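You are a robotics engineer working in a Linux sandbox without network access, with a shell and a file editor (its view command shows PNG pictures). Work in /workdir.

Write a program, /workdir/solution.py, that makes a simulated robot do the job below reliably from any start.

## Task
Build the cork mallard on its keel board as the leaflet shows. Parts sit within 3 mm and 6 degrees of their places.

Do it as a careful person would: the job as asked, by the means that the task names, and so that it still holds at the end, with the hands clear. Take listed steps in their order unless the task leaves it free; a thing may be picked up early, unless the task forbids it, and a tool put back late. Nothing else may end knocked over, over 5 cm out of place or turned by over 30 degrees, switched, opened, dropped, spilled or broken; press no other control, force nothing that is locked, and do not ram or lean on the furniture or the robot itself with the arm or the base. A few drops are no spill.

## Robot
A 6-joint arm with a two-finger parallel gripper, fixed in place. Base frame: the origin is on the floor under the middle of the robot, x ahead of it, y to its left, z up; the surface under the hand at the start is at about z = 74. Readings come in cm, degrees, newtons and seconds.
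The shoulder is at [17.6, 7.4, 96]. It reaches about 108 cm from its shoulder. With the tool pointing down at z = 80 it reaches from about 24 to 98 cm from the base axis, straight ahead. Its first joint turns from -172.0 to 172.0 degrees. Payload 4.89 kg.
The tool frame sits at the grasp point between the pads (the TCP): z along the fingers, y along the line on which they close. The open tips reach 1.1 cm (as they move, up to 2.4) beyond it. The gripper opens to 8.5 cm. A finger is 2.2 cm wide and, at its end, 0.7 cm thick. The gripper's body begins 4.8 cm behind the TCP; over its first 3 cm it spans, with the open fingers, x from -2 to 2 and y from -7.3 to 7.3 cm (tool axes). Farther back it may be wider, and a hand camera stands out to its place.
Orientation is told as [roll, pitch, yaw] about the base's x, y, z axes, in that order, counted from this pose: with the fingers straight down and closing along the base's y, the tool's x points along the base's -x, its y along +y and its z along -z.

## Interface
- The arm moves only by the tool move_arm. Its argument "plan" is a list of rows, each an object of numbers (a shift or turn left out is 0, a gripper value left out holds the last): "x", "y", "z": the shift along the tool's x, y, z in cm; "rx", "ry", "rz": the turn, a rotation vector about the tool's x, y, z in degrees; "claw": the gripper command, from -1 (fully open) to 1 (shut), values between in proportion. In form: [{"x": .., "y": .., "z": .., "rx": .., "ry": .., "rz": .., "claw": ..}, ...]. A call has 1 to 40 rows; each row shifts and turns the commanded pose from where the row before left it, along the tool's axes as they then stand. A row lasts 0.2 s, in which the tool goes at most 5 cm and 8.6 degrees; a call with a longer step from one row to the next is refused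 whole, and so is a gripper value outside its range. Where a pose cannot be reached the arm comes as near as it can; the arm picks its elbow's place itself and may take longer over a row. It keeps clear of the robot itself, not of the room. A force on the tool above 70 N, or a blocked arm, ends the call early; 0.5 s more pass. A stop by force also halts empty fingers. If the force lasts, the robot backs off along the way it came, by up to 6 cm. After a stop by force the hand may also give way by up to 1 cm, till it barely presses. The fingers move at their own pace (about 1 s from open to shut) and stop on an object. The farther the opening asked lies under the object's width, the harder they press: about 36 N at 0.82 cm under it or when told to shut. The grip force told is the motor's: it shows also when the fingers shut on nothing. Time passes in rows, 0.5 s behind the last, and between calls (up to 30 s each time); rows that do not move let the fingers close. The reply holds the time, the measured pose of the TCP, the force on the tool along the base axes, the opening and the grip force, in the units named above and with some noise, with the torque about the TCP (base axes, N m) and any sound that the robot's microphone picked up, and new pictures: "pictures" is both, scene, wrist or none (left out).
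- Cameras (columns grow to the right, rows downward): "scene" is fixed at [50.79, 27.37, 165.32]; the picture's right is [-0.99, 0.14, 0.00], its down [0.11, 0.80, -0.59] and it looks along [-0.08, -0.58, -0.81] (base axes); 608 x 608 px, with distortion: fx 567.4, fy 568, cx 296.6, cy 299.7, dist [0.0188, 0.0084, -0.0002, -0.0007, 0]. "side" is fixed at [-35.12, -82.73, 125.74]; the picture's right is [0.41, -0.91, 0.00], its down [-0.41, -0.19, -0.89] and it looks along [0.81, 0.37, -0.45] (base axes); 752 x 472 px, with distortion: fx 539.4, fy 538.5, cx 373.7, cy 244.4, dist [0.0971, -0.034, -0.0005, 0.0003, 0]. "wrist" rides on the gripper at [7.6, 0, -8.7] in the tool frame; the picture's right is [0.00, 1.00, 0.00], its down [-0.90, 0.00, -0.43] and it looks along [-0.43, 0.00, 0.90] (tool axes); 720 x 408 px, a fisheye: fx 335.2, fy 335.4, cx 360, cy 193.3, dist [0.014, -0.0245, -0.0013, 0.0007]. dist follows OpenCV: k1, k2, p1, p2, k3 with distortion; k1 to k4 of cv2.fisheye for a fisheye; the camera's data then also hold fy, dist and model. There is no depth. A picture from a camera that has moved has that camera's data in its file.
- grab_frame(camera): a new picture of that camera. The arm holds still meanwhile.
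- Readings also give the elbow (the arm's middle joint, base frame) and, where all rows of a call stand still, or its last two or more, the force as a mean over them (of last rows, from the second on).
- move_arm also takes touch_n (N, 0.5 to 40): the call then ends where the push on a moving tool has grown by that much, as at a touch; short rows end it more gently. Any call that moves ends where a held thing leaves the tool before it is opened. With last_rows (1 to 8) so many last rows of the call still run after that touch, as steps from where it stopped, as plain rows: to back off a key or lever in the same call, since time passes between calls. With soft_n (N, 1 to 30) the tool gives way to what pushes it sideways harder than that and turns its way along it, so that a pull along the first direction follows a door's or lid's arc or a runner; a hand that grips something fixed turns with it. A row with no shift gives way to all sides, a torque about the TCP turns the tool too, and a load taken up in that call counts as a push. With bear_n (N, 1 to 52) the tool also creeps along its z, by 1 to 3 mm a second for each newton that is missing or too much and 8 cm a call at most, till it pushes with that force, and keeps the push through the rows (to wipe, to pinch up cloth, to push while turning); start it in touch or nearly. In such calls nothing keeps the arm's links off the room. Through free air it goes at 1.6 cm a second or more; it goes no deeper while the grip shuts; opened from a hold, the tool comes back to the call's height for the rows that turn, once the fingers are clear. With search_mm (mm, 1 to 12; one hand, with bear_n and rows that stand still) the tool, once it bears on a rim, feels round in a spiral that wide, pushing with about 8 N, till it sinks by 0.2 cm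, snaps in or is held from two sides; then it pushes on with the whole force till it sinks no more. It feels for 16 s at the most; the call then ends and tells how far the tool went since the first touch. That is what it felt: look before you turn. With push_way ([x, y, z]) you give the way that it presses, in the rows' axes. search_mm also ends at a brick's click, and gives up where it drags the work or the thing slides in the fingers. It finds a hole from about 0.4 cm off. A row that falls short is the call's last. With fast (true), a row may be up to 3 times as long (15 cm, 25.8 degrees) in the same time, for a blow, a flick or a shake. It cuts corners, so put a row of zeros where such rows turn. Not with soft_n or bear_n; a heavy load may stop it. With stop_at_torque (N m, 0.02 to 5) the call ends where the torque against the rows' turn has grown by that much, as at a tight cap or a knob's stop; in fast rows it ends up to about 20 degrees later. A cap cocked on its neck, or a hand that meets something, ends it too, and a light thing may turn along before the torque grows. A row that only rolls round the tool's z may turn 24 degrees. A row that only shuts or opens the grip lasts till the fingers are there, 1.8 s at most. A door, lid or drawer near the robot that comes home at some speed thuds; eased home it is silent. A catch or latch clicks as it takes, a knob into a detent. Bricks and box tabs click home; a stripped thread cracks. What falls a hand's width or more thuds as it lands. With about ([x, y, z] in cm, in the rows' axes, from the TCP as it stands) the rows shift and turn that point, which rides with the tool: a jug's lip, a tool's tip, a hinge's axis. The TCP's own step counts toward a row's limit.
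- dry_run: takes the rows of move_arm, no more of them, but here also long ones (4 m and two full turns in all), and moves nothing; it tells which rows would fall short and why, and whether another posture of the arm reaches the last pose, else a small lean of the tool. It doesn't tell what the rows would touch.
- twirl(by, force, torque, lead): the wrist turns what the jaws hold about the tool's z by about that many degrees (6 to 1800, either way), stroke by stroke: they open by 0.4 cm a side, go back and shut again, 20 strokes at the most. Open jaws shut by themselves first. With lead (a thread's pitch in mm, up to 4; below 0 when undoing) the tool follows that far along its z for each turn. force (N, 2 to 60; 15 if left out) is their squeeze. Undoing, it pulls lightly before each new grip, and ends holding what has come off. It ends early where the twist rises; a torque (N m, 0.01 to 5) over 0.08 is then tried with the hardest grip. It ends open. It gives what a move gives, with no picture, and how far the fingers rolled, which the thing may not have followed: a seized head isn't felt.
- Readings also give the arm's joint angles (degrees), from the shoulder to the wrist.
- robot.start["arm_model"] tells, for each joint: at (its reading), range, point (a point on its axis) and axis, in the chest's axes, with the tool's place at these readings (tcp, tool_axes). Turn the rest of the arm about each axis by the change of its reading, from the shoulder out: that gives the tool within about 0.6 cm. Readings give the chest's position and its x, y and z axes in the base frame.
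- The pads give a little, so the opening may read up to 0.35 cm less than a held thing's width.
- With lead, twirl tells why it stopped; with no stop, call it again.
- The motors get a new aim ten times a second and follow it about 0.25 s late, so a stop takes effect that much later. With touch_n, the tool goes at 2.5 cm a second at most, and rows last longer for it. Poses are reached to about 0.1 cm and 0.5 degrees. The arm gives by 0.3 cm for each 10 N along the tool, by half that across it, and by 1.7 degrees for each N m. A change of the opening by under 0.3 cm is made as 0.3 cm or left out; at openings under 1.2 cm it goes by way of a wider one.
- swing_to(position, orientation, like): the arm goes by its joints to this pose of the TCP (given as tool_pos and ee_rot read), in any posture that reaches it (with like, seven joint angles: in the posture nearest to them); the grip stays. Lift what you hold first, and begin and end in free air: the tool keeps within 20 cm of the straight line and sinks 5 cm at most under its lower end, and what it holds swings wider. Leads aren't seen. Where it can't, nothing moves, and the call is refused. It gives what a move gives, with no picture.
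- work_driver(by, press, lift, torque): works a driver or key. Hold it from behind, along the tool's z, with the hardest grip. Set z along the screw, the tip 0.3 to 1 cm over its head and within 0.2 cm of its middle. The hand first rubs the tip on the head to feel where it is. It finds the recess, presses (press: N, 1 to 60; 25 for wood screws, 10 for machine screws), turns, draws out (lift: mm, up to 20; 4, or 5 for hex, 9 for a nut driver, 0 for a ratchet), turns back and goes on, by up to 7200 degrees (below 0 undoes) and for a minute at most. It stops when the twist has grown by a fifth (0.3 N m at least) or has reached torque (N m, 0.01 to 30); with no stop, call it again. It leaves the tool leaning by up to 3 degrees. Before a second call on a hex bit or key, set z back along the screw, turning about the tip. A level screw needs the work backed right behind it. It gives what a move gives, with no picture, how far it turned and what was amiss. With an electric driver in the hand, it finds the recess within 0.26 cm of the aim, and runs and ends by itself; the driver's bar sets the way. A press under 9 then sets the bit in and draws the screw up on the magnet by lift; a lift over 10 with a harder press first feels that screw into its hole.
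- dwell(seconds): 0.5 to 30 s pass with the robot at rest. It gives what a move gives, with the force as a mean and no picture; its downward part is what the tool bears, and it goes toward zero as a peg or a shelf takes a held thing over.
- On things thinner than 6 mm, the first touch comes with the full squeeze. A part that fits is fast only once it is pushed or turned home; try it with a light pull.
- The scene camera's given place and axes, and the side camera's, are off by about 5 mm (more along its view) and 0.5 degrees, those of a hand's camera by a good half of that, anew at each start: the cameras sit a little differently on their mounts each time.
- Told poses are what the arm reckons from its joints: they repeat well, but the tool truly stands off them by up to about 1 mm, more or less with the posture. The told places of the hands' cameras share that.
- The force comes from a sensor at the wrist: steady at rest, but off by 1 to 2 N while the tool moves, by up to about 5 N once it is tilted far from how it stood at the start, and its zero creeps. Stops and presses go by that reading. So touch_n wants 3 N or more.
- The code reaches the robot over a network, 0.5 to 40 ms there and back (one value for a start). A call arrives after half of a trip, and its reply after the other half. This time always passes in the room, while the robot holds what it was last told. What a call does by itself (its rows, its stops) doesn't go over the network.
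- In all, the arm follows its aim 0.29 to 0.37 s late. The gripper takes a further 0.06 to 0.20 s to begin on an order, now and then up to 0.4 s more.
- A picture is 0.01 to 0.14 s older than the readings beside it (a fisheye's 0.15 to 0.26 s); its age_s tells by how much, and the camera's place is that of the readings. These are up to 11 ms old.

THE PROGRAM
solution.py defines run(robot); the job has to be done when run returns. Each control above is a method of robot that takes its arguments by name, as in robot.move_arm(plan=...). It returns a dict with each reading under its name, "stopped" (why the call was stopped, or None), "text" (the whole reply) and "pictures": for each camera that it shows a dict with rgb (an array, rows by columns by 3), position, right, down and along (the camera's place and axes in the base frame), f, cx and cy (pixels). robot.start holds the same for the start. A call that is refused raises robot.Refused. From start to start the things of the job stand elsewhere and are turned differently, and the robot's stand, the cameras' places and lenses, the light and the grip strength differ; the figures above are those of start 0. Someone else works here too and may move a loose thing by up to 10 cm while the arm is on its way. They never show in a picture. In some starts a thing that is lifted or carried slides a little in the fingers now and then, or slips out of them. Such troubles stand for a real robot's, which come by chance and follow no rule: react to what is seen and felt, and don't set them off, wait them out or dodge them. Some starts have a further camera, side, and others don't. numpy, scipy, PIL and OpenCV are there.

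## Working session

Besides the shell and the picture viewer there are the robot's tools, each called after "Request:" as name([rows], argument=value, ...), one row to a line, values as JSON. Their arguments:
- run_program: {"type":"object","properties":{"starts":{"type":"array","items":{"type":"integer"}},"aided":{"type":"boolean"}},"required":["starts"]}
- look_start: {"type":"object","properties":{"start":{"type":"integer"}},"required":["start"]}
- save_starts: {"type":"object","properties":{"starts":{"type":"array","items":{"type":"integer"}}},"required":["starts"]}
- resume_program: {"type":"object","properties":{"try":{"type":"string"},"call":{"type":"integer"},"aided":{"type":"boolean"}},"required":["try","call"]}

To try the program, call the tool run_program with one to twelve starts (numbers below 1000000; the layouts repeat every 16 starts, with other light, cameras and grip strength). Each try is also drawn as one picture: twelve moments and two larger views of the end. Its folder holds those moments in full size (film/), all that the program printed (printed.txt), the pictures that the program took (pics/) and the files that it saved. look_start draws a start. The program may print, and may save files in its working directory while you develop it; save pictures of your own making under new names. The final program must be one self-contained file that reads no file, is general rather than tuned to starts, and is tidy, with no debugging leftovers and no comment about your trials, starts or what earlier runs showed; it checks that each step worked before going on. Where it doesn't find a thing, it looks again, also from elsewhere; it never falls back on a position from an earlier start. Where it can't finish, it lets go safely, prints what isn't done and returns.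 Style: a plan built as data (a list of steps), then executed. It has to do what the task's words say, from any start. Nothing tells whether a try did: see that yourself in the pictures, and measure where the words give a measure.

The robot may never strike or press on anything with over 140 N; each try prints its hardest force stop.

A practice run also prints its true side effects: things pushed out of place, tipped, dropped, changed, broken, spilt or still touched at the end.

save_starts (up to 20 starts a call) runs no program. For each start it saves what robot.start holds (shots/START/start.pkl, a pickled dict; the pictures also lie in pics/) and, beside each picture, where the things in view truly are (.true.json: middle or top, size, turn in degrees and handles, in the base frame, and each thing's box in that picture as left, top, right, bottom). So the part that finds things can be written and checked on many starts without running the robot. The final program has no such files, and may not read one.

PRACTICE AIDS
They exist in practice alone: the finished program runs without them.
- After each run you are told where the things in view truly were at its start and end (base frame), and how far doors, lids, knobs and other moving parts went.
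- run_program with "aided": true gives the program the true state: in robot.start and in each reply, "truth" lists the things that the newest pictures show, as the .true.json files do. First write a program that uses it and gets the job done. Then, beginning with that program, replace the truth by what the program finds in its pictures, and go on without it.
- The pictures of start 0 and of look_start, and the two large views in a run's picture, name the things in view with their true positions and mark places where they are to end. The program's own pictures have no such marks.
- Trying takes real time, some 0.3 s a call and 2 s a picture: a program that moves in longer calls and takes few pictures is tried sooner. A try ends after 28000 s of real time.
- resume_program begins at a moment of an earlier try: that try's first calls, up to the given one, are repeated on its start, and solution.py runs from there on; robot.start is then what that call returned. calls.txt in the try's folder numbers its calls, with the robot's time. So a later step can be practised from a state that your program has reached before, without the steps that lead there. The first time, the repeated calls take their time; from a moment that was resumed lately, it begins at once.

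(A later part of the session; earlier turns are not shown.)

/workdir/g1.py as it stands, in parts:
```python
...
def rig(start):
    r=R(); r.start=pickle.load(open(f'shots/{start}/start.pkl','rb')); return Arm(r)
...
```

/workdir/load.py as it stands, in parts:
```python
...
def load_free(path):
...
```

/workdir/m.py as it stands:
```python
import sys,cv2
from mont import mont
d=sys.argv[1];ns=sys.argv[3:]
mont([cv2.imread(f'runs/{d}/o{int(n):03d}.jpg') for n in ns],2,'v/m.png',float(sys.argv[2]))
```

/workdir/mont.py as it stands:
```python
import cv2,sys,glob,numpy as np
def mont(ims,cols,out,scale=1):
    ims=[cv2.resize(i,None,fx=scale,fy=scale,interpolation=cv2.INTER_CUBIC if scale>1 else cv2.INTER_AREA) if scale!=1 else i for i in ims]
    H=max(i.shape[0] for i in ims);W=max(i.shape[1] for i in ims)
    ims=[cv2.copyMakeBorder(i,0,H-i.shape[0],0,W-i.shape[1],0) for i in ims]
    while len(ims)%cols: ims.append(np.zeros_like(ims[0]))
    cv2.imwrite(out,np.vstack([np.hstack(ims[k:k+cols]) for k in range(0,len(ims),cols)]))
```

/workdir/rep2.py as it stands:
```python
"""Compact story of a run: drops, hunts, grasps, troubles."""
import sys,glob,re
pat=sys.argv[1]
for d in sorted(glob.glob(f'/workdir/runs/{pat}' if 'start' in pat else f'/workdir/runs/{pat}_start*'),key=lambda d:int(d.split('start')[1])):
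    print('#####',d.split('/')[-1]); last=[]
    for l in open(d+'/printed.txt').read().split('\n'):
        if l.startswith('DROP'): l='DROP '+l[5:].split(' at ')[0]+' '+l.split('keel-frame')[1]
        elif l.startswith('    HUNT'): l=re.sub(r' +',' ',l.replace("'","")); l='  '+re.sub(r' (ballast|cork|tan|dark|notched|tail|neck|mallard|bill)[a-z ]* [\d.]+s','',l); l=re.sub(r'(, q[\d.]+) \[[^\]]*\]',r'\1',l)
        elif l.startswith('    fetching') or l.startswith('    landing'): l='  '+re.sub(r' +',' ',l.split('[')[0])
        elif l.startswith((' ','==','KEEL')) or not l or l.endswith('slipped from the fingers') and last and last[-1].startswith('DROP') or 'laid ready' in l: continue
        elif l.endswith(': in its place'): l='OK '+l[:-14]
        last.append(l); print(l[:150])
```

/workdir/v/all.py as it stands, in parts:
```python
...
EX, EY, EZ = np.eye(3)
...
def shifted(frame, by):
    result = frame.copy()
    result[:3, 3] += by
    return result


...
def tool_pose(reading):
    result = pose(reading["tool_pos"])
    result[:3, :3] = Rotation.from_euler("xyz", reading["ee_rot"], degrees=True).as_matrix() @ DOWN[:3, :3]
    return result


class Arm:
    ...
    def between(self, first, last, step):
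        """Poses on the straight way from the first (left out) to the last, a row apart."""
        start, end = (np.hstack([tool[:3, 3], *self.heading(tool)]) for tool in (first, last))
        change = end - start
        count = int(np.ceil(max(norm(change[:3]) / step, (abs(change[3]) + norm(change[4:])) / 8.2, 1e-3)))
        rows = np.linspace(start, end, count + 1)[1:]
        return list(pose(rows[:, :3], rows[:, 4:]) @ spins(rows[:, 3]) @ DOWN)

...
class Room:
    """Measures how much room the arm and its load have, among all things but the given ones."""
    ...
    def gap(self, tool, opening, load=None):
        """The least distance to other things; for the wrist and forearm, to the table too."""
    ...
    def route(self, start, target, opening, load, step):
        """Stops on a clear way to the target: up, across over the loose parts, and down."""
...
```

View /workdir/v/m.png

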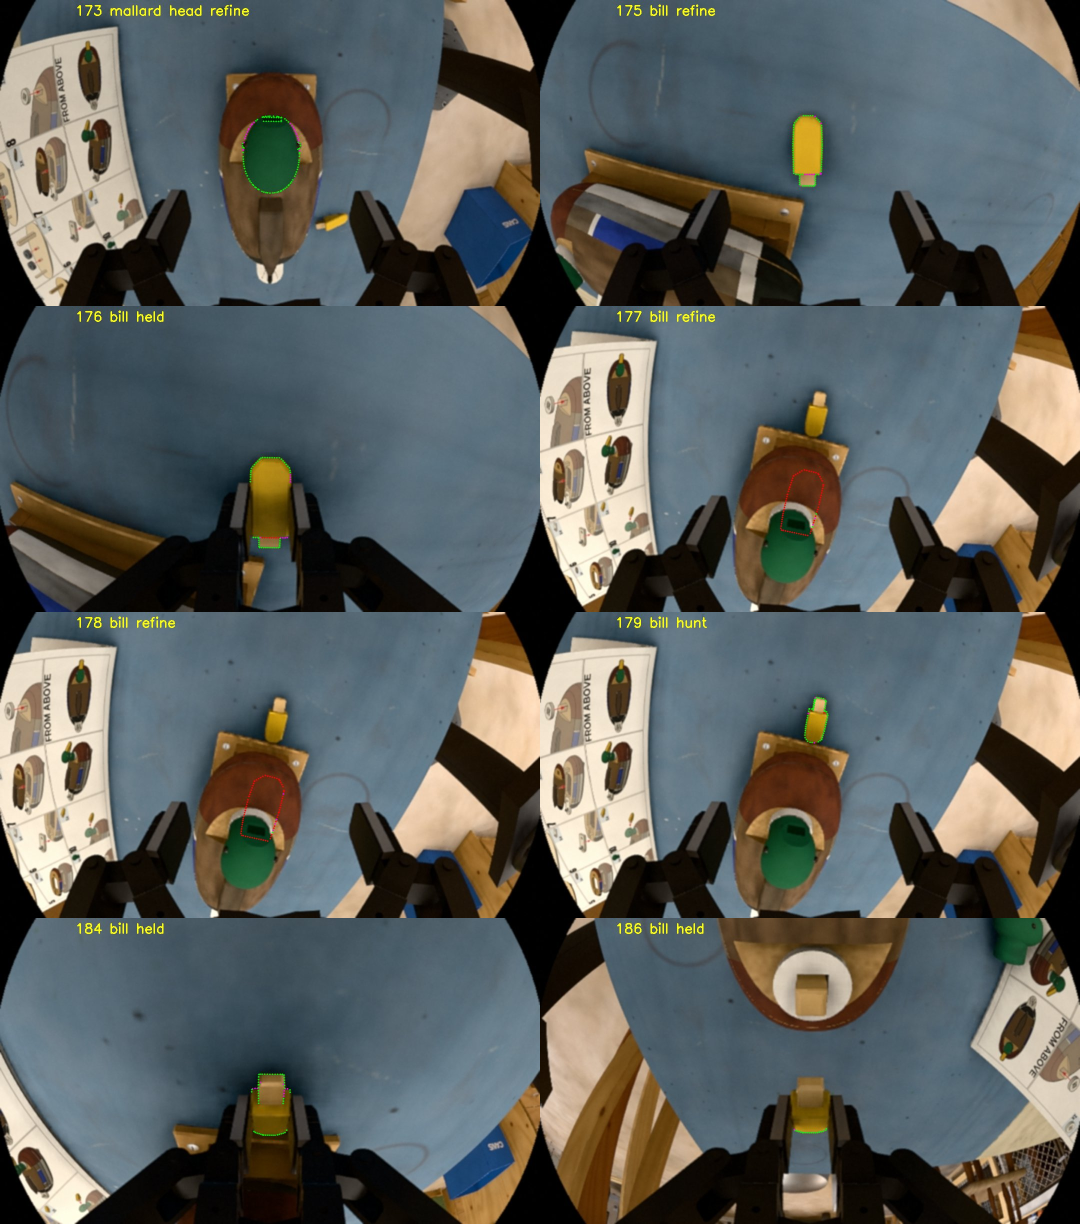

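```bash
cd /workdir && cat > t6.py <<'E'
from g1 import *
kind,V,mount,b,cells=load_free('runs/012_start10/free20.pkl')
arm=rig(10)
def T(p,r): return tool_pose(dict(tool_pos=p,ee_rot=r))
room=Room(arm,b,b.loose)
for name,t,w in (('look',T([47.47,-56.32,82.43],[-1.9,-15.7,51]),8.5),('app',T([47.99,-56.07,80.42],[0,-16.1,50.4]),3.7),('grasp',T([48.79,-55.15,76.61],[0,-16.1,50.4]),3.7)):
    print(name,room.gap(t,w),[round(room.gap(shifted(t,z*EZ),2),2) for z in range(0,14)])
g=T([48.79,-55.15,76.61],[0,-16.1,50.4])
target=T([49.77,-54.87,90.39],[-0.1,-15.9,-134.7])
st=[g]+room.route(g,target,2.07,None,3)
for a,c in zip(st,st[1:]): print(c[:3,3],[round(room.gap(t,2.07),1) for t in arm.between(a,c,3)])
E
timeout 200 python t6.py; grep -n "t99[0-9]\|t10[0-2][0-9]" runs/012_start10/calls.txt | head; sed -n 1,5p runs/012_start10/calls.txt
```

```text
look 2.086319829959483 [np.float64(2.09), np.float64(2.51), np.float64(2.64), np.float64(3.0), np.float64(3.0), np.float64(3.0), np.float64(3.0), np.float64(3.0), np.float64(3.0), np.float64(3.0), np.float64(3.0), np.float64(3.0), np.float64(3.0), np.float64(3.0)]
app 0.8611471934999446 [np.float64(0.86), np.float64(1.07), np.float64(1.73), np.float64(1.98), np.float64(2.13), np.float64(2.67), np.float64(3.0), np.float64(3.0), np.float64(3.0), np.float64(3.0), np.float64(3.0), np.float64(3.0), np.float64(3.0), np.float64(3.0)]
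grasp 0.2991152762449376 [np.float64(0.3), np.float64(0.02), np.float64(0.0), np.float64(0.0), np.float64(0.0), np.float64(0.32), np.float64(0.78), np.float64(0.75), np.float64(1.23), np.float64(1.9), np.float64(2.54), np.float64(2.61), np.float64(2.67), np.float64(2.42)]
[ 48.79 -55.15  92.04] [np.float64(0.0), np.float64(0.4), np.float64(1.0), np.float64(2.6), np.float64(2.4), np.float64(2.4)]
[ 49.77 -54.87  92.05] [np.float64(2.5), np.float64(2.5), np.float64(2.4), np.float64(2.2), np.float64(2.0), np.float64(1.8), np.float64(1.7), np.float64(1.6), np.float64(1.6), np.float64(1.6), np.float64(1.7), np.float64(1.7), np.float64(1.8), np.float64(2.0), np.float64(1.9), np.float64(1.8), np.float64(1.7), np.float64(1.7), np.float64(1.7), np.float64(1.7), np.float64(1.8), np.float64(1.9), np.float64(2.1), np.float64(2.3), np.float64(2.5), np.float64(2.6), np.float64(2.8)]
[ 49.77 -54.87  90.39] [np.float64(1.9)]
1 0.1 s grab_frame
2 1.6 s move_arm
3 4.7 s move_arm
4 5.8 s move_arm
5 8.6 s move_arm
```

```bash
cd /workdir && for d in runs/00[5-9]_start* runs/01[01]_start*; do n=$(grep -c "slipped" $d/printed.txt); if [ "$n" != 0 ]; then echo "## $d $n"; grep -B2 "slipped" $d/printed.txt | cut -c1-230; fi; done | head -80; ls runs | wc -l; ls runs | head -30
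```

```text
## runs/010_start0 4
    held s0.90/0.90 change [ 0.1  -0.07  0.06] [ 0.1 -0.4 -0.2]  o10
      m 15 t145 [37.14, -39.32, 88.15] [0.2, 0.2, -150.5] d[-14.32   6.88   4.36] [ 0.  -0.4 -0.5] F[ 0.3  0.2 -0.7] w0.0  stopped in row 5: the held thing left the tool; the commande 
ballast weight: it slipped from the fingers
--
    held s0.95/0.95 change [ 0.02 -0.06  0.01] [ 0.1 -0.   0.1]  o40
      m 21 t312 [82.66, -29.07, 88.83] [-0.1, -0.1, 47.1] d[26.86 18.71 -1.93] [-0.2 -0.3  2.1] F[ 0.7  1.1 -0.1] w0.0  stopped in row 5: the held thing left the tool; the commande 
dark cork ring: it slipped from the fingers
--
    held s0.95/0.95 change [ 0.03  0.02 -0.01] [ 0.1  0.  -0.2]  o46
      m 21 t346 [83.05, -29.6, 86.18] [-0.2, -0.1, 46.0] d[27.24 18.16 -4.68] [-0.1 -0.1  1.1] F[ 0.1  0.3 -1.5] w0.0  stopped in row 4: the held thing left the tool; the commande 
dark cork ring: it slipped from the fingers
--
    held s0.95/0.95 change [0.01 0.03 0.  ] [ 0.1 -0.  -0. ]  o52
      m 21 t378 [83.03, -29.75, 87.42] [0.0, 0.1, 45.4] d[27.26 18.05 -3.38] [-0.1 -0.1  0.5] F[ 0.3  0.5 -0.8] w0.0  stopped in row 5: the held thing left the tool; the commande 
dark cork ring: it slipped from the fingers
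## runs/010_start2 2
    landing 3.4s cost0.66 lean2 [ 39.93 -62.01  76.41] 
      m 13 t719 [47.67, -56.15, 91.85] [2.7, 0.1, -49.2] d[ 7.74  5.86 11.44] [ 0.5 -0.7 10.9] F[-0.7 -0.1  0.8] w0.0  stopped in row 4: the held thing left the tool; the commande 
neck collar: it slipped from the fingers
--
    landing 1.6s cost1.35 lean0 [ 39.99 -62.01  76.85] 
      m 13 t980 [49.22, -54.69, 92.06] [2.8, -9.8, -40.6] d[ 9.23  7.32 11.21] [ -3.2  -9.7 -13. ] F[-1.2  0.5  0.5] w0.73  stopped in row 3: the held thing left the tool; the commande 
neck collar: it slipped from the fingers
## runs/011_start1 2
    gauge s0.67/0.71 change [-0.07  0.2  -0.01] [ 0.  -0.   0.9] bias [ 0.05  0.   -0.02] [ 0.  -0.6 -0. ] o73
      m 30 t405 [59.45, -59.31, 94.3] [0.3, -0.1, -62.7] d[ 9.12 -4.83  1.37] [   0.3   -0.2 -108.9] F[ 0.2 -0.2  0.5] w0.9  stopped in row 14: the held thing left the tool; the command ['heard: thud']
mallard head: it slipped from the fingers
--
    gauge s0.71/0.72 change [-0.04  0.13 -0.  ] [0.  0.  0.7] bias [ 0.06  0.   -0.  ] [ 0.  -0.7 -0. ] o86
      m 21 t486 [79.06, -43.35, 92.19] [-0.2, -0.2, -32.1] d[28.6  11.02 -0.79] [  0.   -0.1 -78.2] F[ 0.1 -0.2  0.9] w0.0  stopped in row 6: the held thing left the tool; the commande 
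mallard head: it slipped from the fingers
## runs/011_start6 1
    gauge s0.84/0.90 change [-0.01  0.02 -0.  ] [-0.1  0.   0. ] bias [-0.   -0.01 -0.03] [ 0.2  0.1 -0.1] o40
      m 38 t255 [63.82, -56.93, 92.15] [-0.2, 0.0, -27.3] d[-6.05 -9.36  1.46] [ -0.  -0. -72.] F[-1.  -1.   0.4] w0.0  stopped in row 27: the held thing left the tool; the command 
notched cork ring: it slipped from the fingers
36
002_start4
003_start0
004_start0
005_start0
006_start0
007_start1
007_start2
007_start3
008_start16
008_start17
008_start18
008_start19
008_start20
008_start21
008_start22
008_start23
009_start24
009_start25
009_start26
009_start27
009_start28
009_start29
009_start30
009_start31
010_start0
010_start2
011_start1
011_start2
011_start3
011_start5
```

```bash
cd /workdir && n=$(grep -n "DROP tail" runs/012_start8/printed.txt | cut -d: -f1); sed -n "$n,+95p" runs/012_start8/printed.txt | cut -c1-200
```

```text
DROP tail board row 14/22 at [ 49.97 -40.12  88.97] keel-frame [-0.72 -5.31 10.81]
      m  2 t551 [55.94, -38.04, 89.85] [0.4, 0.1, 23.0] d[-0.01  0.    0.  ] [ 0.  -0.1 -0.1] F[-0.47 -0.15  0.2 ] w4.56   
      m  2 t553 [55.94, -38.04, 89.85] [0.4, 0.1, 23.0] d[-0.01  0.    0.  ] [ 0.  -0.1 -0.1] F[-0.46 -0.15  0.18] w0.0   
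tail board: it slipped from the fingers
== tail board cpu 78
      m  8 t555 [54.11, -38.72, 102.39] [-0.2, -0.1, 29.5] d[-0.16  0.02 -0.  ] [-0.1 -0.2 -0.5] F[-0.33 -0.07  0.48] w0.0   
      m  2 t558 [54.12, -38.72, 102.39] [-0.2, -0.1, 29.9] d[-0.11  0.02 -0.  ] [-0.1 -0.2 -0.1] F[-0.13 -0.27 -0.02] w8.5   
      m 12 t562 [54.12, -38.73, 102.41] [-0.1, -0.3, -60.3] d[-0.15  0.01  0.02] [-0.3 -0.1 -0.3] F[ 0.3  0.1 -0.2] w8.5   
      m 12 t566 [54.12, -38.74, 102.43] [0.4, 0.0, -150.0] d[-0.15  0.    0.04] [-0.3 -0.2 -0. ] F[ 0.   0.1 -0.3] w8.5   
      stock cork back views=3 0.2s ['q0.85 [ 62.26 -16.38  75.71] yaw-150 tilt0'] 
      stock neck collar views=3 0.6s ['q0.75 [ 40.84 -44.05  74.42] yaw-34 tilt0', 'q0.28 [ 46.14 -34.53  74.42] yaw-16 tilt0', 'q0.18 [ -1.17 -82.44  74.42] yaw90 tilt0'] 
      stock mallard head views=3 0.2s ['q0.56 [ 47.23 -70.72  76.94] yaw174 tilt0', 'q0.42 [ 47.7  -70.15  76.94] yaw113 tilt0'] 
      stock bill views=3 0.1s ['q0.64 [ 55.13 -56.32  74.81] yaw-128 tilt0'] 
    refine tail board q0.00 colour0.00 mid[-0.01 -0.14  0.  ] [-0.02 -0.23  0.  ] [ 0.   0.  -1.7] o96
    refine tail board q0.00 colour0.00 mid[ 0.15 -0.13 -0.67] [ 0.12 -0.11 -0.73] [0.2 1.1 0.2] o97
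    HUNT11 tail board 2.3s low-0.2 ['q0.91 [ 45.31 -32.27  76.64] yaw-67 tilt17', 'q0.71 [ 45.04 -31.76  74.78] yaw-67 tilt163'] o98
      m 10 t574 [45.33, -32.31, 86.8] [0.3, 0.1, -150.0] d[ 0.02 -0.04  0.  ] [-0.2 -0.2 -0. ] F[-0.13 -0.21  0.2 ] w8.5   
      m 12 t578 [45.34, -32.31, 86.75] [0.4, 0.0, -60.3] d[ 0.03 -0.04 -0.05] [ 0.2 -0.3 -0.3] F[0.3 0.4 0.6] w8.5   
      m 12 t582 [45.33, -32.29, 86.77] [0.1, -0.3, 30.0] d[ 0.02 -0.02 -0.03] [ 0.2 -0.2  0. ] F[ 0.1 -0.1  0.4] w8.5   
    HUNT12 tail board 2.5s low-0.0 ['q0.95 [ 45.28 -32.33  76.77] yaw-67 tilt17', 'q0.67 [ 45.05 -31.78  74.87] yaw-67 tilt163'] o101
    fitting_grasp 0.0s cost0.62 lean1 [ 44.52 -30.53  78.35] grip [-5.42  0.    2.43] [-25.1   0.  178.2]
      m  2 t588 [45.33, -32.29, 86.77] [0.1, -0.3, 29.9] d[ 0.02 -0.02 -0.03] [ 0.2 -0.2 -0.1] F[ 0.24 -0.06  0.31] w5.23   
      m 12 t591 [44.65, -30.59, 82.33] [-0.2, -1.1, 112.6] d[ 0.09  0.03 -0.02] [-0.1 -0.3 -0.4] F[-0.3 -0.1  0.5] w5.23   
      m  9 t594 [44.61, -30.51, 78.31] [-0.2, -1.1, 112.6] d[ 0.09  0.02 -0.04] [-0.1 -0.3 -0.4] F[0.  0.  0.9] w5.23 {'touch_n': 6}  
      m  2 t595 [44.61, -30.5, 78.32] [-0.2, -1.1, 112.6] d[ 0.09  0.03 -0.03] [-0.1 -0.3 -0.4] F[ 0.21 -0.05  0.84] w3.59   
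    measu s0.96/0.96 change [ 0.02 -0.07 -0.04] [-0.6  0.4  0.6] bias [0. 0. 0.] [0. 0. 0.] o104
    gauge s0.96/0.96 change [ 0.02 -0.07 -0.04] [-0.6  0.4  0.6] bias [0. 0. 0.] [0. 0. 0.] o105
      m 20 t601 [62.72, -35.04, 87.96] [-0.9, 15.4, 44.7] d[ 0.01 -0.09  0.08] [ 0.2 -0.4 -0.3] F[ 0.6  0.1 -0.5] w3.59   
    measu s0.96/0.96 change [-0.01 -0.08  0.01] [-0.  -0.1 -0. ] seat [0.02 0.11 3.19] [ 0.1  0.6 -0.3] o106
      m  4 t604 [62.69, -35.04, 87.11] [-0.9, 15.4, 44.7] d[-0.02 -0.09  0.04] [ 0.2 -0.4 -0.3] F[ 0.2  0.5 -0.3] w3.59 {'touch_n': 6}  
      m  2 t605 [62.67, -34.96, 87.1] [-0.7, 16.4, 45.1] d[ 0.01 -0.15  0.08] [-0.1 -0.1 -0.3] F[ 0.5  0.7 -0.6] w3.59 {'touch_n': 6}  
      m  2 t606 [62.69, -34.85, 87.0] [-0.8, 15.9, 45.1] d[ 0.05 -0.1   0.02] [-0.1 -0.1 -0.2] F[ 0.4  0.6 -0.7] w3.59 {'touch_n': 6}  
      m  2 t607 [62.59, -34.92, 87.11] [-0.8, 15.9, 45.1] d[-0.01 -0.11  0.07] [-0.1 -0.2 -0.1] F[ 0.7  0.8 -0.7] w3.59 {'touch_n': 6}  
      m  9 t610 [62.65, -34.88, 86.08] [-0.8, 15.9, 45.1] d[ 0.05 -0.07  0.1 ] [-0.1 -0.2 -0.1] F[1.5 1.2 1.5] w3.59 {'touch_n': 5}  
    measu s0.95/0.95 change [0.01 0.02 0.05] [0. 0. 0.] seat [ 0.01 -0.04  1.31] [0.1 0.  0.1] o107
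      m  5 t612 [62.67, -34.88, 86.04] [-0.8, 16.0, 45.0] d[ 0.07 -0.07  1.02] [-0.1 -0.1 -0.2] F[0.8 0.2 0.6] w3.59 {'touch_n': 6} stopped in row 3: the force on the tool changed by as much a 
      m 19 t613 [62.67, -34.88, 86.04] [-0.8, 16.0, 45.0] d[ 0.07 -0.07  1.78] [-0.1 -0.1 -0.2] F[ 0.4 -0.1  0.6] w3.59 {'touch_n': 4} stopped in row 4: the force on the tool changed by as much a 
    measu s0.95/0.95 change [0.01 0.01 0.  ] [-0.  0. -0.] seat [-0.   -0.03  1.28] [ 0.  0. -0.] o108
      m  2 t616 [62.66, -34.9, 86.21] [-0.8, 15.9, 45.1] d[ 0.06 -0.09 -0.03] [-0.1 -0.2 -0.1] F[ 0.1  0.5 -0.6] w3.59   
      m  5 t617 [62.67, -34.9, 86.04] [-0.8, 16.0, 45.0] d[ 0.07 -0.09  0.9 ] [-0.1 -0.1 -0.2] F[ 0.2 -0.1  0.4] w3.59 {'touch_n': 6} stopped in row 4: the force on the tool changed by as much a 
      m 19 t618 [62.67, -34.9, 86.04] [-0.8, 16.0, 45.0] d[ 0.07 -0.09  1.79] [-0.1 -0.1 -0.2] F[ 0.2 -0.1  0.4] w3.59 {'touch_n': 4} stopped in row 4: the force on the tool changed by as much a 
    measu s0.95/0.95 change [-0.02  0.01 -0.  ] [-0.  0. -0.] seat [-0.01 -0.03  1.28] [0. 0. 0.] o109
      m  2 t620 [62.64, -34.87, 86.22] [-0.8, 15.9, 45.1] d[ 0.04 -0.06 -0.02] [-0.1 -0.2 -0.1] F[ 0.1  0.3 -0.8] w3.59   
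      m  2 t622 [62.7, -34.96, 86.22] [-0.8, 16.0, 45.0] d[ 0.06 -0.1  -0.02] [-0.2 -0.1 -0.1] F[-0.3  0.9 -0.4] w3.59 {'touch_n': 6}  
      m  5 t623 [62.7, -34.96, 86.06] [-0.8, 16.0, 45.0] d[ 0.06 -0.1   0.94] [-0.2 -0.1 -0.1] F[0.1 0.4 0.5] w3.59 {'touch_n': 6} stopped in row 4: the force on the tool changed by as much a 
      m 20 t624 [62.7, -34.96, 86.06] [-0.8, 16.0, 45.0] d[ 0.06 -0.1   1.81] [-0.2 -0.1 -0.1] F[0.1 0.1 0.3] w3.59 {'touch_n': 4} stopped in row 4: the force on the tool changed by as much a 
    measu s0.95/0.95 change [-0.    0.02  0.  ] [ 0.  -0.1  0.1] seat [0.02 0.02 1.28] [0.1 0.1 0. ] o110
      m  2 t626 [62.69, -34.93, 86.23] [-0.8, 15.9, 45.1] d[ 0.05 -0.07 -0.03] [-0.1 -0.2  0. ] F[ 0.3  0.5 -0.9] w3.59   
      m  2 t628 [62.71, -34.93, 86.25] [-0.8, 15.9, 44.7] d[ 0.07 -0.07 -0.01] [-0.1 -0.2 -0.4] F[ 0.25  0.51 -0.67] w4.56   
      m  4 t629 [63.73, -33.72, 92.02] [-0.8, 15.9, 44.7] d[-0.04 -0.08 -0.01] [-0.1 -0.2 -0.4] F[ 0.4  0.4 -0.8] w4.56   
      m  2 t631 [63.74, -33.72, 92.02] [-0.8, 15.9, 44.7] d[-0.03 -0.08 -0.01] [-0.1 -0.2 -0.4] F[ 0.41  0.32 -0.71] w8.5   
    refine tail board q0.27 colour0.28 mid[ 0.11 -0.1   0.  ] [ 0.11 -0.11  0.  ] [ 0.   0.  -0.2] o111
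    refine tail board q0.88 colour0.87 mid[ 0.05 -0.04  0.86] [-0.04 -0.05  0.68] [ 1.6  3.3 -1. ] o112
tail board: it isn't seen in its place
== tail board cpu 86
      m  5 t634 [61.01, -36.68, 102.37] [-0.2, -0.1, 59.7] d[-0.05 -0.11 -0.02] [-0.  -0.2 -0.3] F[0.1 0.4 0. ] w8.5   
      m 12 t638 [61.01, -36.67, 102.35] [0.1, -0.3, -30.2] d[-0.05 -0.1  -0.04] [-0.1 -0.3 -0.2] F[0.3 0.3 0.2] w8.5   
      m 12 t643 [61.01, -36.67, 102.37] [0.3, -0.2, -120.0] d[-0.05 -0.1  -0.02] [-0.3 -0.2  0. ] F[-0.4  0.1  0.2] w8.5   
      stock cork back views=3 0.4s ['q0.83 [ 62.27 -16.33  75.71] yaw-150 tilt0', 'q0.15 [61.87 -8.98 75.71] yaw114 tilt0'] 
      stock neck collar views=3 0.6s ['q0.75 [ 40.89 -44.    74.42] yaw150 tilt0', 'q0.23 [ 62.78 -35.76  74.42] yaw-110 tilt0', 'q0.00 [104.87  -0.9   74.42] yaw177 tilt0'] 
      stock mallard head views=3 0.3s ['q0.87 [ 47.8  -71.36  76.94] yaw-99 tilt0', 'q0.86 [ 47.8  -71.37  76.94] yaw-99 tilt0'] 
      stock bill views=3 0.2s ['q0.70 [ 55.15 -56.3   74.81] yaw-128 tilt0', 'q0.20 [89.73 11.77 74.81] yaw-120 tilt0'] 
    refine tail board q0.50 colour0.83 mid[ 0.09 -0.    0.  ] [ 0.09 -0.08  0.  ] [ 0.   0.  -1.5] o113
    refine tail board q0.84 colour0.95 mid[ 0.12 -0.05  0.83] [-0.01 -0.05  0.6 ] [ 2.3  4.3 -1.2] o114
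    HUNT13 tail board 2.2s low0.6 ['q0.44 [ 72.56 -53.73  77.13] yaw17 tilt18', 'q0.29 [ 71.89 -54.34  77.18] yaw-159 tilt57'] o115
      m  3 t649 [60.94, -36.72, 94.81] [0.3, -0.2, -120.0] d[-0.01 -0.1  -0.01] [-0.3 -0.2  0. ] F[-0.1  0.6  0.5] w8.5   
      m 12 t654 [60.94, -36.71, 94.81] [0.2, 0.3, 150.0] d[-0.01 -0.09 -0.01] [-0.3 -0.2 -0. ] F[0.  0.2 0.3] w8.5   
      m 23 t660 [60.94, -36.72, 94.79] [0.0, -0.2, -30.1] d[-0.01 -0.1  -0.03] [-0.1 -0.2 -0.1] F[-0.2  0.5  0.6] w8.5   
    HUNT14 tail board 3.2s low8.7 ['q0.92 [ 60.92 -36.58  84.67] yaw-136 tilt7', 'q0.53 [ 61.21 -36.86  83.12] yaw-136 tilt156'] o118
    fitting_grasp 0.0s cost0.86 lean7 [ 62.1  -35.31  85.81] grip [-4.9  0.   2.5] [  0.   0. 180.]
      m  2 t666 [60.94, -36.71, 94.79] [0.0, -0.2, -30.2] d[-0.01 -0.09 -0.03] [-0.1 -0.2 -0.2] F[-0.32  0.54  0.55] w5.23   
      m 11 t669 [61.59, -35.37, 89.7] [-5.5, -4.6, 43.8] d[-0.01 -0.11 -0.08] [ 0.  -0.  -0.1] F[-0.4  0.2  0.4] w5.23   
      m 10 t672 [62.08, -35.46, 85.84] [-5.5, -4.6, 43.8] d[-0.02 -0.15  0.03] [ 0.  -0.  -0.1] F[-0.2  0.3  0.4] w5.23 {'touch_n': 6}  
      m  2 t674 [62.13, -35.41, 85.85] [-5.5, -4.6, 43.8] d[ 0.03 -0.1   0.04] [ 0.  -0.  -0.1] F[-0.77  0.45  0.76] w3.59   
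    measu s0.94/0.94 change [ 0.   -0.13 -0.03] [0.4 0.3 0.4] seat [-0.03  0.08  0.65] [ 5.9  4.2 -1.6] o121
    gauge s0.94/0.94 change [ 0.   -0.13 -0.03] [0.4 0.3 0.4] bias [0. 0. 0.] [0. 0. 0.] o122
      m  2 t676 [62.14, -35.39, 85.79] [-5.6, -4.4, 43.8] d[ 0.04 -0.08  0.28] [-0.2  0.1 -0.1] F[-1.1  1.2  5.8] w3.59 {'touch_n': 6}  
      m 13 t677 [62.14, -35.36, 85.76] [-5.5, -4.5, 43.8] d[ 0.04 -0.05  1.37] [-0.1  0.1 -0.1] F[-0.4  0.3  1.3] w3.59 {'touch_n': 4} stopped in row 4: the force on the tool changed by as much a 
    measu s0.95/0.95 change [0.01 0.02 0.01] [ 0.  -0.1 -0. ] seat [-0.05  0.04  0.55] [ 5.8  4.3 -1.6] o123
      m  2 t679 [62.12, -35.4, 85.88] [-5.4, -4.9, 43.8] d[ 0.02 -0.09 -0.08] [ 0.3 -0.2 -0.1] F[-0.7  0.2 -2.2] w3.59   
      m  3 t681 [62.39, -35.36, 85.75] [-0.2, -0.4, 44.4] d[ 0.08 -0.12  0.16] [-0.  -0.7 -0.9] F[-1.2  1.7  3.7] w3.59 {'touch_n': 6}  
      m  3 t682 [62.39, -35.36, 85.75] [-0.2, -0.4, 44.2] d[ 0.08 -0.12  0.68] [-0.  -0.7 -1.1] F[-1.4  0.2  1.1] w3.59 {'touch_n': 6} stopped in row 3: the force on the tool changed by as much a 
      m 15 t683 [62.38, -35.38, 85.76] [-0.3, -0.6, 44.0] d[ 0.07 -0.14  1.38] [ 0.  -0.9 -1.3] F[-1.   0.3  1. ] w3.59 {'touch_n': 4} stopped in row 4: the force on the tool changed by as much a 
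    measu s0.83/0.83 change [-0.01 -0.03 -0.02] [ 0.1 -2.1  0.3] seat [-0.06  0.04  0.72] [ 0.8  2.4 -1.2] o124
      m  2 t686 [62.36, -35.39, 85.81] [-0.3, -0.7, 44.3] d[ 0.05 -0.15 -0.15] [ 0.1 -1.  -1. ] F[-1.7  0.4 -4. ] w3.59   
      m  2 t687 [62.42, -35.26, 85.75] [0.4, 2.0, 44.8] d[ 0.13 -0.16  0.01] [-0.1 -0.9 -1.5] F[-2.3 -1.2  0.5] w3.59 {'touch_n': 6}  
      m  3 t688 [62.42, -35.25, 85.75] [0.4, 2.0, 44.7] d[ 0.13 -0.15  0.58] [-0.1 -0.9 -1.6] F[-0.8 -0.8  1.1] w3.59 {'touch_n': 6} stopped in row 3: the force on the tool changed by as much a 
      m 16 t689 [62.41, -35.27, 85.76] [0.3, 1.8, 44.6] d[ 0.12 -0.17  1.43] [-0.  -1.1 -1.7] F[-0.3 -0.8  0.9] w3.59 {'touch_n': 4} stopped in row 4: the force on the tool changed by as much a 
    measu s0.93/0.93 change [-0.01  0.02 -0.03] [ 0.  -2.4  0.1] seat [-0.08 -0.04  0.73] [ 0.2  2.6 -1. ] o125
      m  2 t691 [62.39, -35.27, 85.81] [0.4, 1.5, 44.5] d[ 0.1  -0.17 -0.15] [ 0.3 -1.3 -1.9] F[-1.  -0.3 -4. ] w3.59   
      m  2 t692 [62.48, -35.2, 85.78] [0.7, 4.2, 45.4] d[ 0.17 -0.15  0.06] [ 0.4 -1.3 -2. ] F[-0.8  2.4  1.1] w3.59 {'touch_n': 6}  
      m  2 t694 [62.46, -35.16, 85.75] [0.5, 4.4, 45.4] d[ 0.22 -0.08  0.24] [ 0.3 -1.2 -2.1] F[0.3 3.8 6.3] w3.59 {'touch_n': 6}  
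      m  2 t695 [62.45, -35.16, 85.75] [0.4, 4.4, 45.4] d[ 0.26 -0.02  0.42] [ 0.1 -1.2 -2.2] F[2.3 5.2 8.3] w3.59 {'touch_n': 6}  
      m  2 t696 [62.45, -35.17, 85.76] [0.4, 4.2, 45.3] d[ 0.26 -0.03  0.43] [ 0.3 -1.3 -2.3] F[-0.22  0.17  0.38] w4.56   
      m  4 t698 [62.69, -34.95, 91.3] [0.4, 4.7, 46.3] d[ 0.04 -0.14 -0.  ] [-0.1 -1.  -1.3] F[-0.3  0.8 -0.3] w4.56   
      m  2 t700 [62.7, -34.95, 91.3] [0.4, 4.7, 46.3] d[ 0.05 -0.14 -0.  ] [-0.1 -1.  -1.3] F[-0.22  0.67 -0.21] w8.5   
```

```bash
cd /workdir && python m.py 012_start8 0.7 108 112 118 119 120 125
```

```text
(no output)
```

View /workdir/v/m.png

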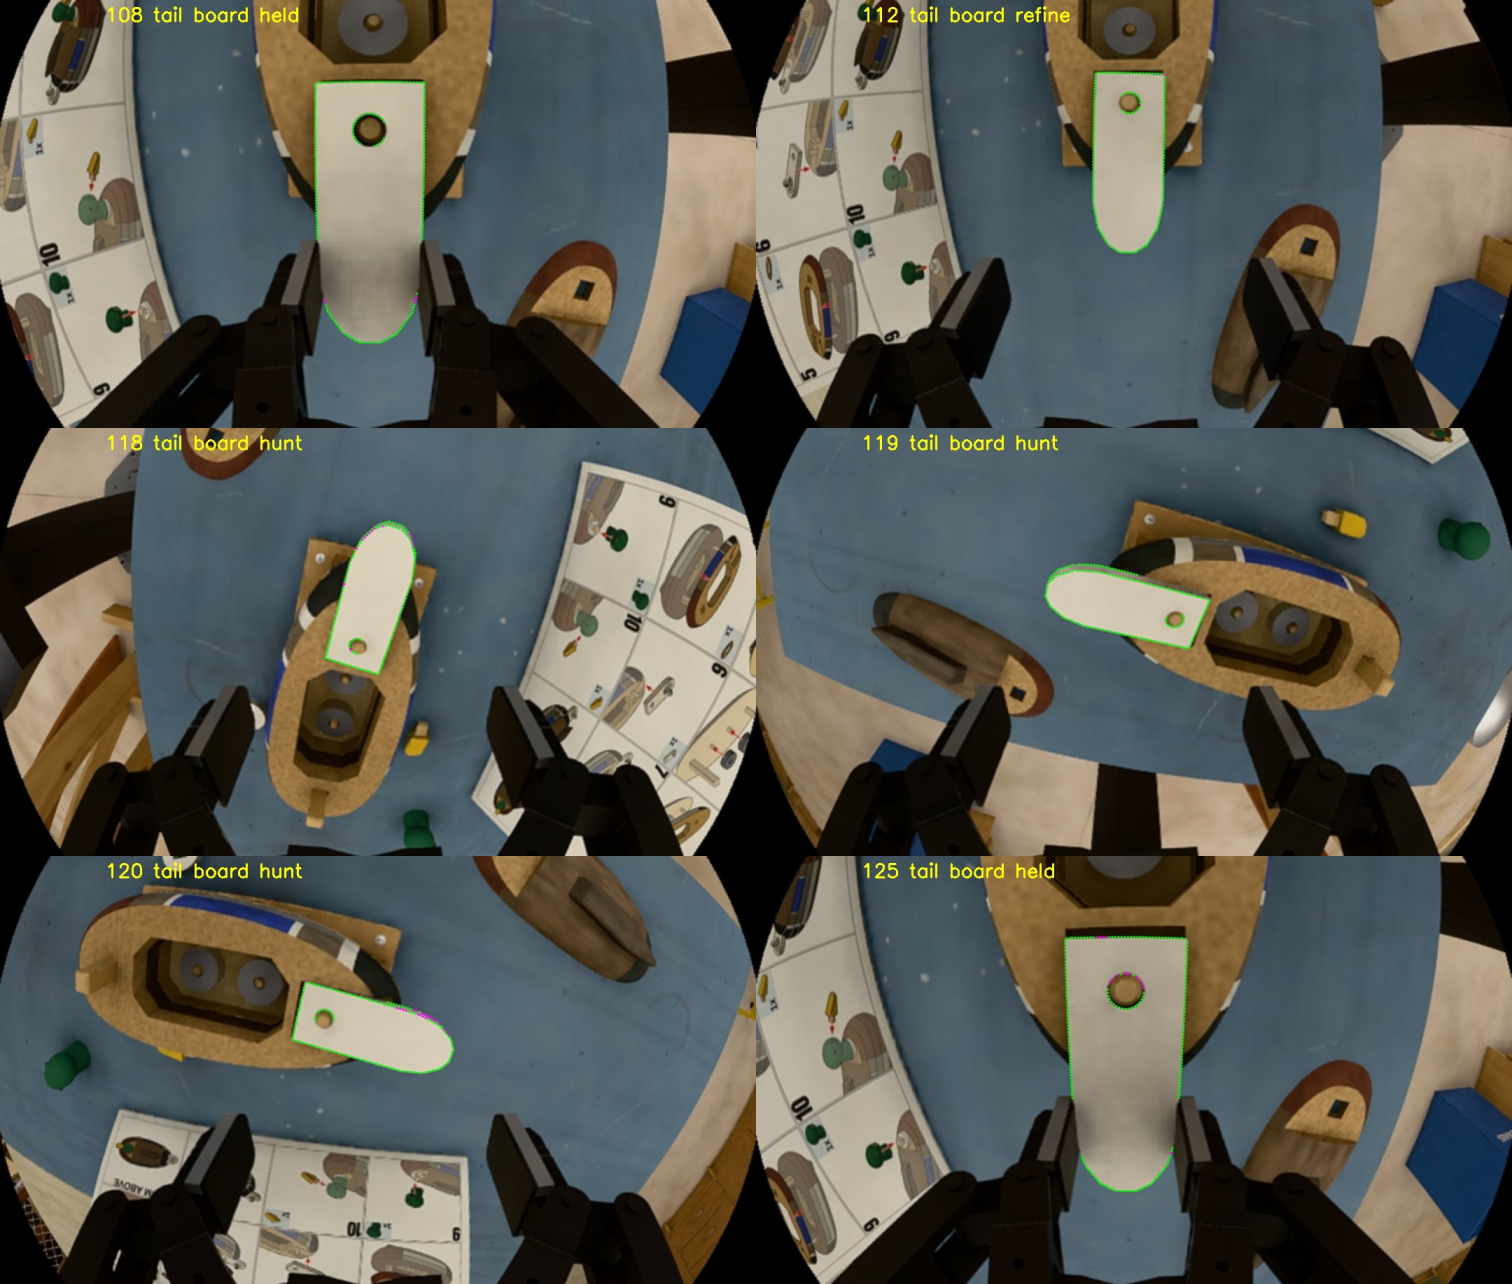

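```bash
cd /workdir && cp -r src old/src_012 && timeout 500 python g1.py 2>&1 | cut -c1-200
```

```text
grasp 1.1s cost10.5 lean21 w1.75 at[ 6.   -5.17  0.88] landing cost8.2 lean53 heldtilt38 resttilt0 [ 94.15 -22.91  73.95]
grasp 2.6s cost18.0 lean5 w5.95 at[0.75 1.11 2.98] landing cost17.9 lean3 heldtilt87 resttilt87 [ 76.68 -16.98  75.87]
ballast weight [0. 1. 0.]: grasp 2.2s cost6.9 lean45 w3.4 at[-0.   -1.29  2.04] landing cost4.2 lean34 heldtilt11 resttilt0 [ 76.   -11.    74.02]
tan cork ring [0. 0. 1.]: grasp 0.7s cost17.9 lean54 w2.8 at[ 4.35 -4.18 -0.6 ] landing cost10.9 lean51 heldtilt75 resttilt0 [ 79.2  -23.    74.02]
dark cork ring [0. 0. 1.]: grasp 0.7s cost18.1 lean45 w2.8 at[ 1.68  4.2  -0.83] landing cost12.4 lean60 heldtilt75 resttilt0 [ 79.2  -23.    74.02]
notched cork ring [0. 0. 1.]: grasp 0.7s cost18.1 lean45 w2.6 at[ 1.69  4.05 -0.83] landing cost12.4 lean60 heldtilt75 resttilt0 [ 79.17 -23.    74.02]
tail board [0. 1. 0.]: grasp 1.2s cost7.4 lean0 w1.0 at[-1.8  -2.63  0.5 ] landing cost7.7 lean49 heldtilt41 resttilt0 [ 75.91 -11.    74.02]
tail board [-0. -1. -0.]: grasp 1.4s cost7.4 lean0 w1.0 at[-1.8   2.63  0.5 ] landing cost7.7 lean49 heldtilt41 resttilt0 [ 75.91 -11.    74.02]
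tail board [0.   0.81 0.58]: grasp 0.9s cost12.1 lean36 w1.0 at[-1.8  -2.63  0.5 ] landing cost7.7 lean49 heldtilt41 resttilt0 [ 75.91 -11.    74.02]
tail board [ 0.   -0.81  0.58]: grasp 1.2s cost12.1 lean36 w1.0 at[-1.8   2.63  0.5 ] landing cost7.7 lean49 heldtilt41 resttilt0 [ 75.91 -11.    74.02]
tail board [0.35 0.   0.94]: grasp 1.6s cost12.8 lean52 w3.6 at[-6.71 -0.    0.01] landing cost9.4 lean53 heldtilt55 resttilt0 [ 82.09 -11.    74.02]
cork back [0.   0.62 0.78]: grasp 0.8s cost14.0 lean52 w0.94 at[ 8.3  -3.63  0.47] landing cost7.8 lean49 heldtilt41 resttilt0 [ 76.17 -19.9   74.02]
cork back [ 0.   -0.62  0.78]: grasp 0.9s cost14.0 lean52 w0.94 at[8.3  3.63 0.47] landing cost7.8 lean49 heldtilt41 resttilt0 [ 79.2  -20.    74.02]
cork back [0. 0. 1.]: NO GRASP 0.3s
neck collar [0. 1. 0.]: grasp 1.9s cost6.9 lean45 w3.92 at[-0.   -1.35  1.9 ] landing cost4.2 lean34 heldtilt11 resttilt0 [ 76.   -11.    74.02]
neck collar [1. 1. 0.]: grasp 1.9s cost7.4 lean45 w3.92 at[-0.96 -0.96  1.9 ] landing cost4.2 lean34 heldtilt11 resttilt0 [ 76.   -11.    74.02]
mallard head [ 0.    1.   -0.05]: grasp 0.9s cost7.0 lean51 w5.48 at[ 0.68 -0.59  4.62] landing cost3.4 lean36 heldtilt0 resttilt0 [ 73.   -16.32  74.02]
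mallard head [ 0.   -1.   -0.05]: grasp 0.9s cost7.0 lean42 w5.48 at[0.68 0.71 4.51] landing cost4.0 lean45 heldtilt0 resttilt0 [ 70.   -19.32  74.02]
mallard head [ 1.    0.   -0.56]: grasp 0.8s cost4.6 lean52 w3.95 at[0.83 0.   4.85] landing cost1.6 lean9 heldtilt0 resttilt0 [ 72.32 -17.    74.02]
mallard head [1. 0. 0.]: grasp 0.9s cost6.7 lean45 w3.95 at[ 0.25 -0.    4.55] landing cost4.0 lean45 heldtilt0 resttilt0 [ 76.59 -10.66  74.02]
mallard head [-1. -0. -0.]: grasp 0.9s cost6.7 lean45 w3.95 at[1.75 0.   4.55] landing cost4.0 lean45 heldtilt0 resttilt0 [ 73.68 -17.    74.02]
bill [0. 1. 0.]: grasp 0.5s cost7.9 lean27 w5.43 at[ 1.2  -1.36  1.24] landing cost5.9 lean29 heldtilt34 resttilt0 [76.   -9.79 73.9 ]
bill [-0. -1. -0.]: grasp 0.5s cost7.9 lean27 w5.43 at[1.2  1.36 1.24] landing cost5.9 lean29 heldtilt34 resttilt0 [76.   -9.79 73.9 ]
bill [0.33 0.   0.94]: grasp 0.5s cost25.2 lean18 w5.43 at[ 0.69  0.51 -1.22] landing cost17.6 lean53 heldtilt109 resttilt90 [ 67.97 -21.79  75.08]
```

```bash
cd /workdir && python rep2.py 012_start4 | tail -42; n=$(grep -n "DROP bill" runs/012_start4/printed.txt | cut -d: -f1); sed -n "$n,+60p" runs/012_start4/printed.txt | grep -v "^      m" | cut -c1-200
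```

```text
   fetching_grasp 0.5s cost13.30 lean36 
   landing 0.6s cost4.05 lean49 
   HUNT18 low-0.2 [q0.85 [ 44.83 -80.51 76.79] yaw118 tilt0, q0.59 yaw-63 tilt5] o155
OK mallard head
DROP bill row 11/20  [ 4.54  7.98 16.15]
   HUNT19 low-0.3 [q0.80 [ 47.44 -77.01 74.86] yaw-28 tilt9, q0.71 yaw-29 tilt161] o171
   HUNT20 low0.0 [q0.82 [ 47.31 -76.92 74.39] yaw-29 tilt161, q0.74 yaw-29 tilt5] o174
   fetching_grasp 0.1s cost25.46 lean2 
   landing 0.5s cost24.35 lean0 
   HUNT21 low-0.0 [q0.79 [ 43.04 -77.04 75.02] yaw-30 tilt6, q0.78 yaw-31 tilt160] o181
   HUNT22 low-0.0 [q0.77 [ 42.89 -76.99 74.36] yaw-30 tilt161, q0.72 yaw-29 tilt5] o184
   fetching_grasp 0.1s cost26.23 lean7 
bill: the fingers didn't close on it
   HUNT23 low-0.1 [q0.74 [ 44.46 -77.93 74.97] yaw-34 tilt5, q0.73 yaw-34 tilt160] o189
   HUNT24 low-0.0 [q0.76 [ 44.34 -77.85 74.36] yaw-34 tilt161, q0.69 yaw-34 tilt4] o192
   fetching_grasp 0.1s cost25.55 lean1 
   landing 0.5s cost24.23 lean1 
   HUNT25 low-0.0 [q0.77 [ 43.07 -77. 74.92] yaw-29 tilt4, q0.77 yaw-30 tilt161] o199
   HUNT26 low-0.0 [q0.76 [ 42.93 -76.96 74.38] yaw-30 tilt161, q0.71 yaw-30 tilt5] o202
   fetching_grasp 0.2s cost26.43 lean3 
   landing 0.5s cost24.37 lean3 
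   HUNT27 low-0.0 [q0.77 [ 43.07 -77.18 75.02] yaw-60 tilt5, q0.73 yaw-60 tilt160] o209
   HUNT28 low-0.0 [q0.81 [ 42.99 -77.03 74.36] yaw-60 tilt161, q0.72 yaw-60 tilt5] o212
   fetching_grasp 0.1s cost25.16 lean18 
bill: the fingers didn't close on it
   HUNT29 low-0.1 [q0.76 [ 44.26 -77.58 74.94] yaw-80 tilt4, q0.74 yaw-80 tilt160] o217
   HUNT30 low-0.0 [q0.78 [ 44.24 -77.43 74.35] yaw-79 tilt161, q0.69 yaw-80 tilt5] o220
   fetching_grasp 0.1s cost25.57 lean18 
bill: the fingers didn't close on it
   HUNT31 low-0.1 [q0.79 [ 43.71 -79.08 74.94] yaw-60 tilt4, q0.75 yaw-59 tilt161] o225
   HUNT32 low-0.0 [q0.78 [ 43.64 -78.93 74.35] yaw-59 tilt161, q0.70 yaw-60 tilt5] o228
   fetching_grasp 0.1s cost24.97 lean16 
bill: the fingers didn't close on it
   HUNT33 low-0.1 [q0.79 [ 43.75 -80.42 74.93] yaw-39 tilt7, q0.75 yaw-40 tilt161] o233
   HUNT34 low-0.0 [q0.74 [ 43.62 -80.34 74.32] yaw-40 tilt161, q0.67 yaw-39 tilt6] o236
   fetching_grasp 0.1s cost26.10 lean1 
   landing 0.5s cost24.26 lean1 
   HUNT35 low-0.1 [q0.79 [ 43.16 -76.97 74.97] yaw-30 tilt6, q0.76 yaw-31 tilt161] o243
   HUNT36 low0.0 [q0.75 [ 43.01 -76.9 74.4 ] yaw-31 tilt161, q0.69 yaw-30 tilt6] o246
   fetching_grasp 0.2s cost25.92 lean3 
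   landing 0.5s cost24.33 lean2 
Not fitted: bill
DROP bill row 11/20 at [ 55.55 -67.4   94.29] keel-frame [ 4.54  7.98 16.15]
bill: it slipped from the fingers
== bill cpu 131
    refine bill q0.02 colour0.07 mid[-0.03  0.15  0.  ] [-0.03  0.14  0.  ] [0.  0.  0.2] o169
    refine bill q0.02 colour0.07 mid[-0.1   0.14  0.  ] [-0.1   0.13  0.  ] [0.  0.  0.6] o170
    HUNT19 bill 2.3s low-0.3 ['q0.80 [ 47.44 -77.01  74.86] yaw-28 tilt9', 'q0.71 [ 47.27 -76.9   74.37] yaw-29 tilt161'] o171
    HUNT20 bill 1.9s low0.0 ['q0.82 [ 47.31 -76.92  74.39] yaw-29 tilt161', 'q0.74 [ 47.45 -76.98  75.05] yaw-29 tilt5'] o174
    fitting_grasp 0.0s None 
    fetching_grasp 0.1s cost25.46 lean2 [ 47.74 -77.12  76.53] grip [ 0.96  0.   -1.2 ] [-177.8    0.    28.2]
    measu s0.74/0.74 change [ 0.06 -0.08 -0.03] [-0.6 -0.1  0.6] bias [0. 0. 0.] [0. 0. 0.] o177
    gauge s0.74/0.74 change [ 0.06 -0.08 -0.03] [-0.6 -0.1  0.6] bias [0. 0. 0.] [0. 0. 0.] o178
    landing 0.5s cost24.35 lean0 [ 43.34 -77.14  76.64] 
bill: it had to be laid ready first
== bill cpu 138
    refine bill q0.01 colour0.08 mid[0.01 0.01 0.  ] [0.01 0.02 0.  ] [ 0.   0.  -0.1] o179
    refine bill q0.01 colour0.08 mid[-0.01  0.11  0.01] [-0.01  0.11  0.01] [0.  0.1 0. ] o180
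    HUNT21 bill 2.5s low-0.0 ['q0.79 [ 43.04 -77.04  75.02] yaw-30 tilt6', 'q0.78 [ 42.88 -76.99  74.41] yaw-31 tilt160'] o181
    HUNT22 bill 2.0s low-0.0 ['q0.77 [ 42.89 -76.99  74.36] yaw-30 tilt161', 'q0.72 [ 43.03 -77.05  74.97] yaw-29 tilt5'] o184
    fitting_grasp 0.0s None 
    fetching_grasp 0.1s cost26.23 lean7 [ 43.01 -77.24  76.44] grip [ 0.75  0.24 -1.06] [ 124.2 -121.6  -25.9]
bill: the fingers didn't close on it
== bill cpu 144
    refine bill q0.02 colour0.07 mid[-0.08  0.14  0.  ] [-0.08  0.12  0.  ] [0.  0.  0.7] o187
    refine bill q0.02 colour0.07 mid[-0.08  0.17  0.09] [-0.08  0.14  0.09] [0.  0.1 1.2] o188
    HUNT23 bill 2.4s low-0.1 ['q0.74 [ 44.46 -77.93  74.97] yaw-34 tilt5', 'q0.73 [ 44.32 -77.83  74.38] yaw-34 tilt160'] o189
```

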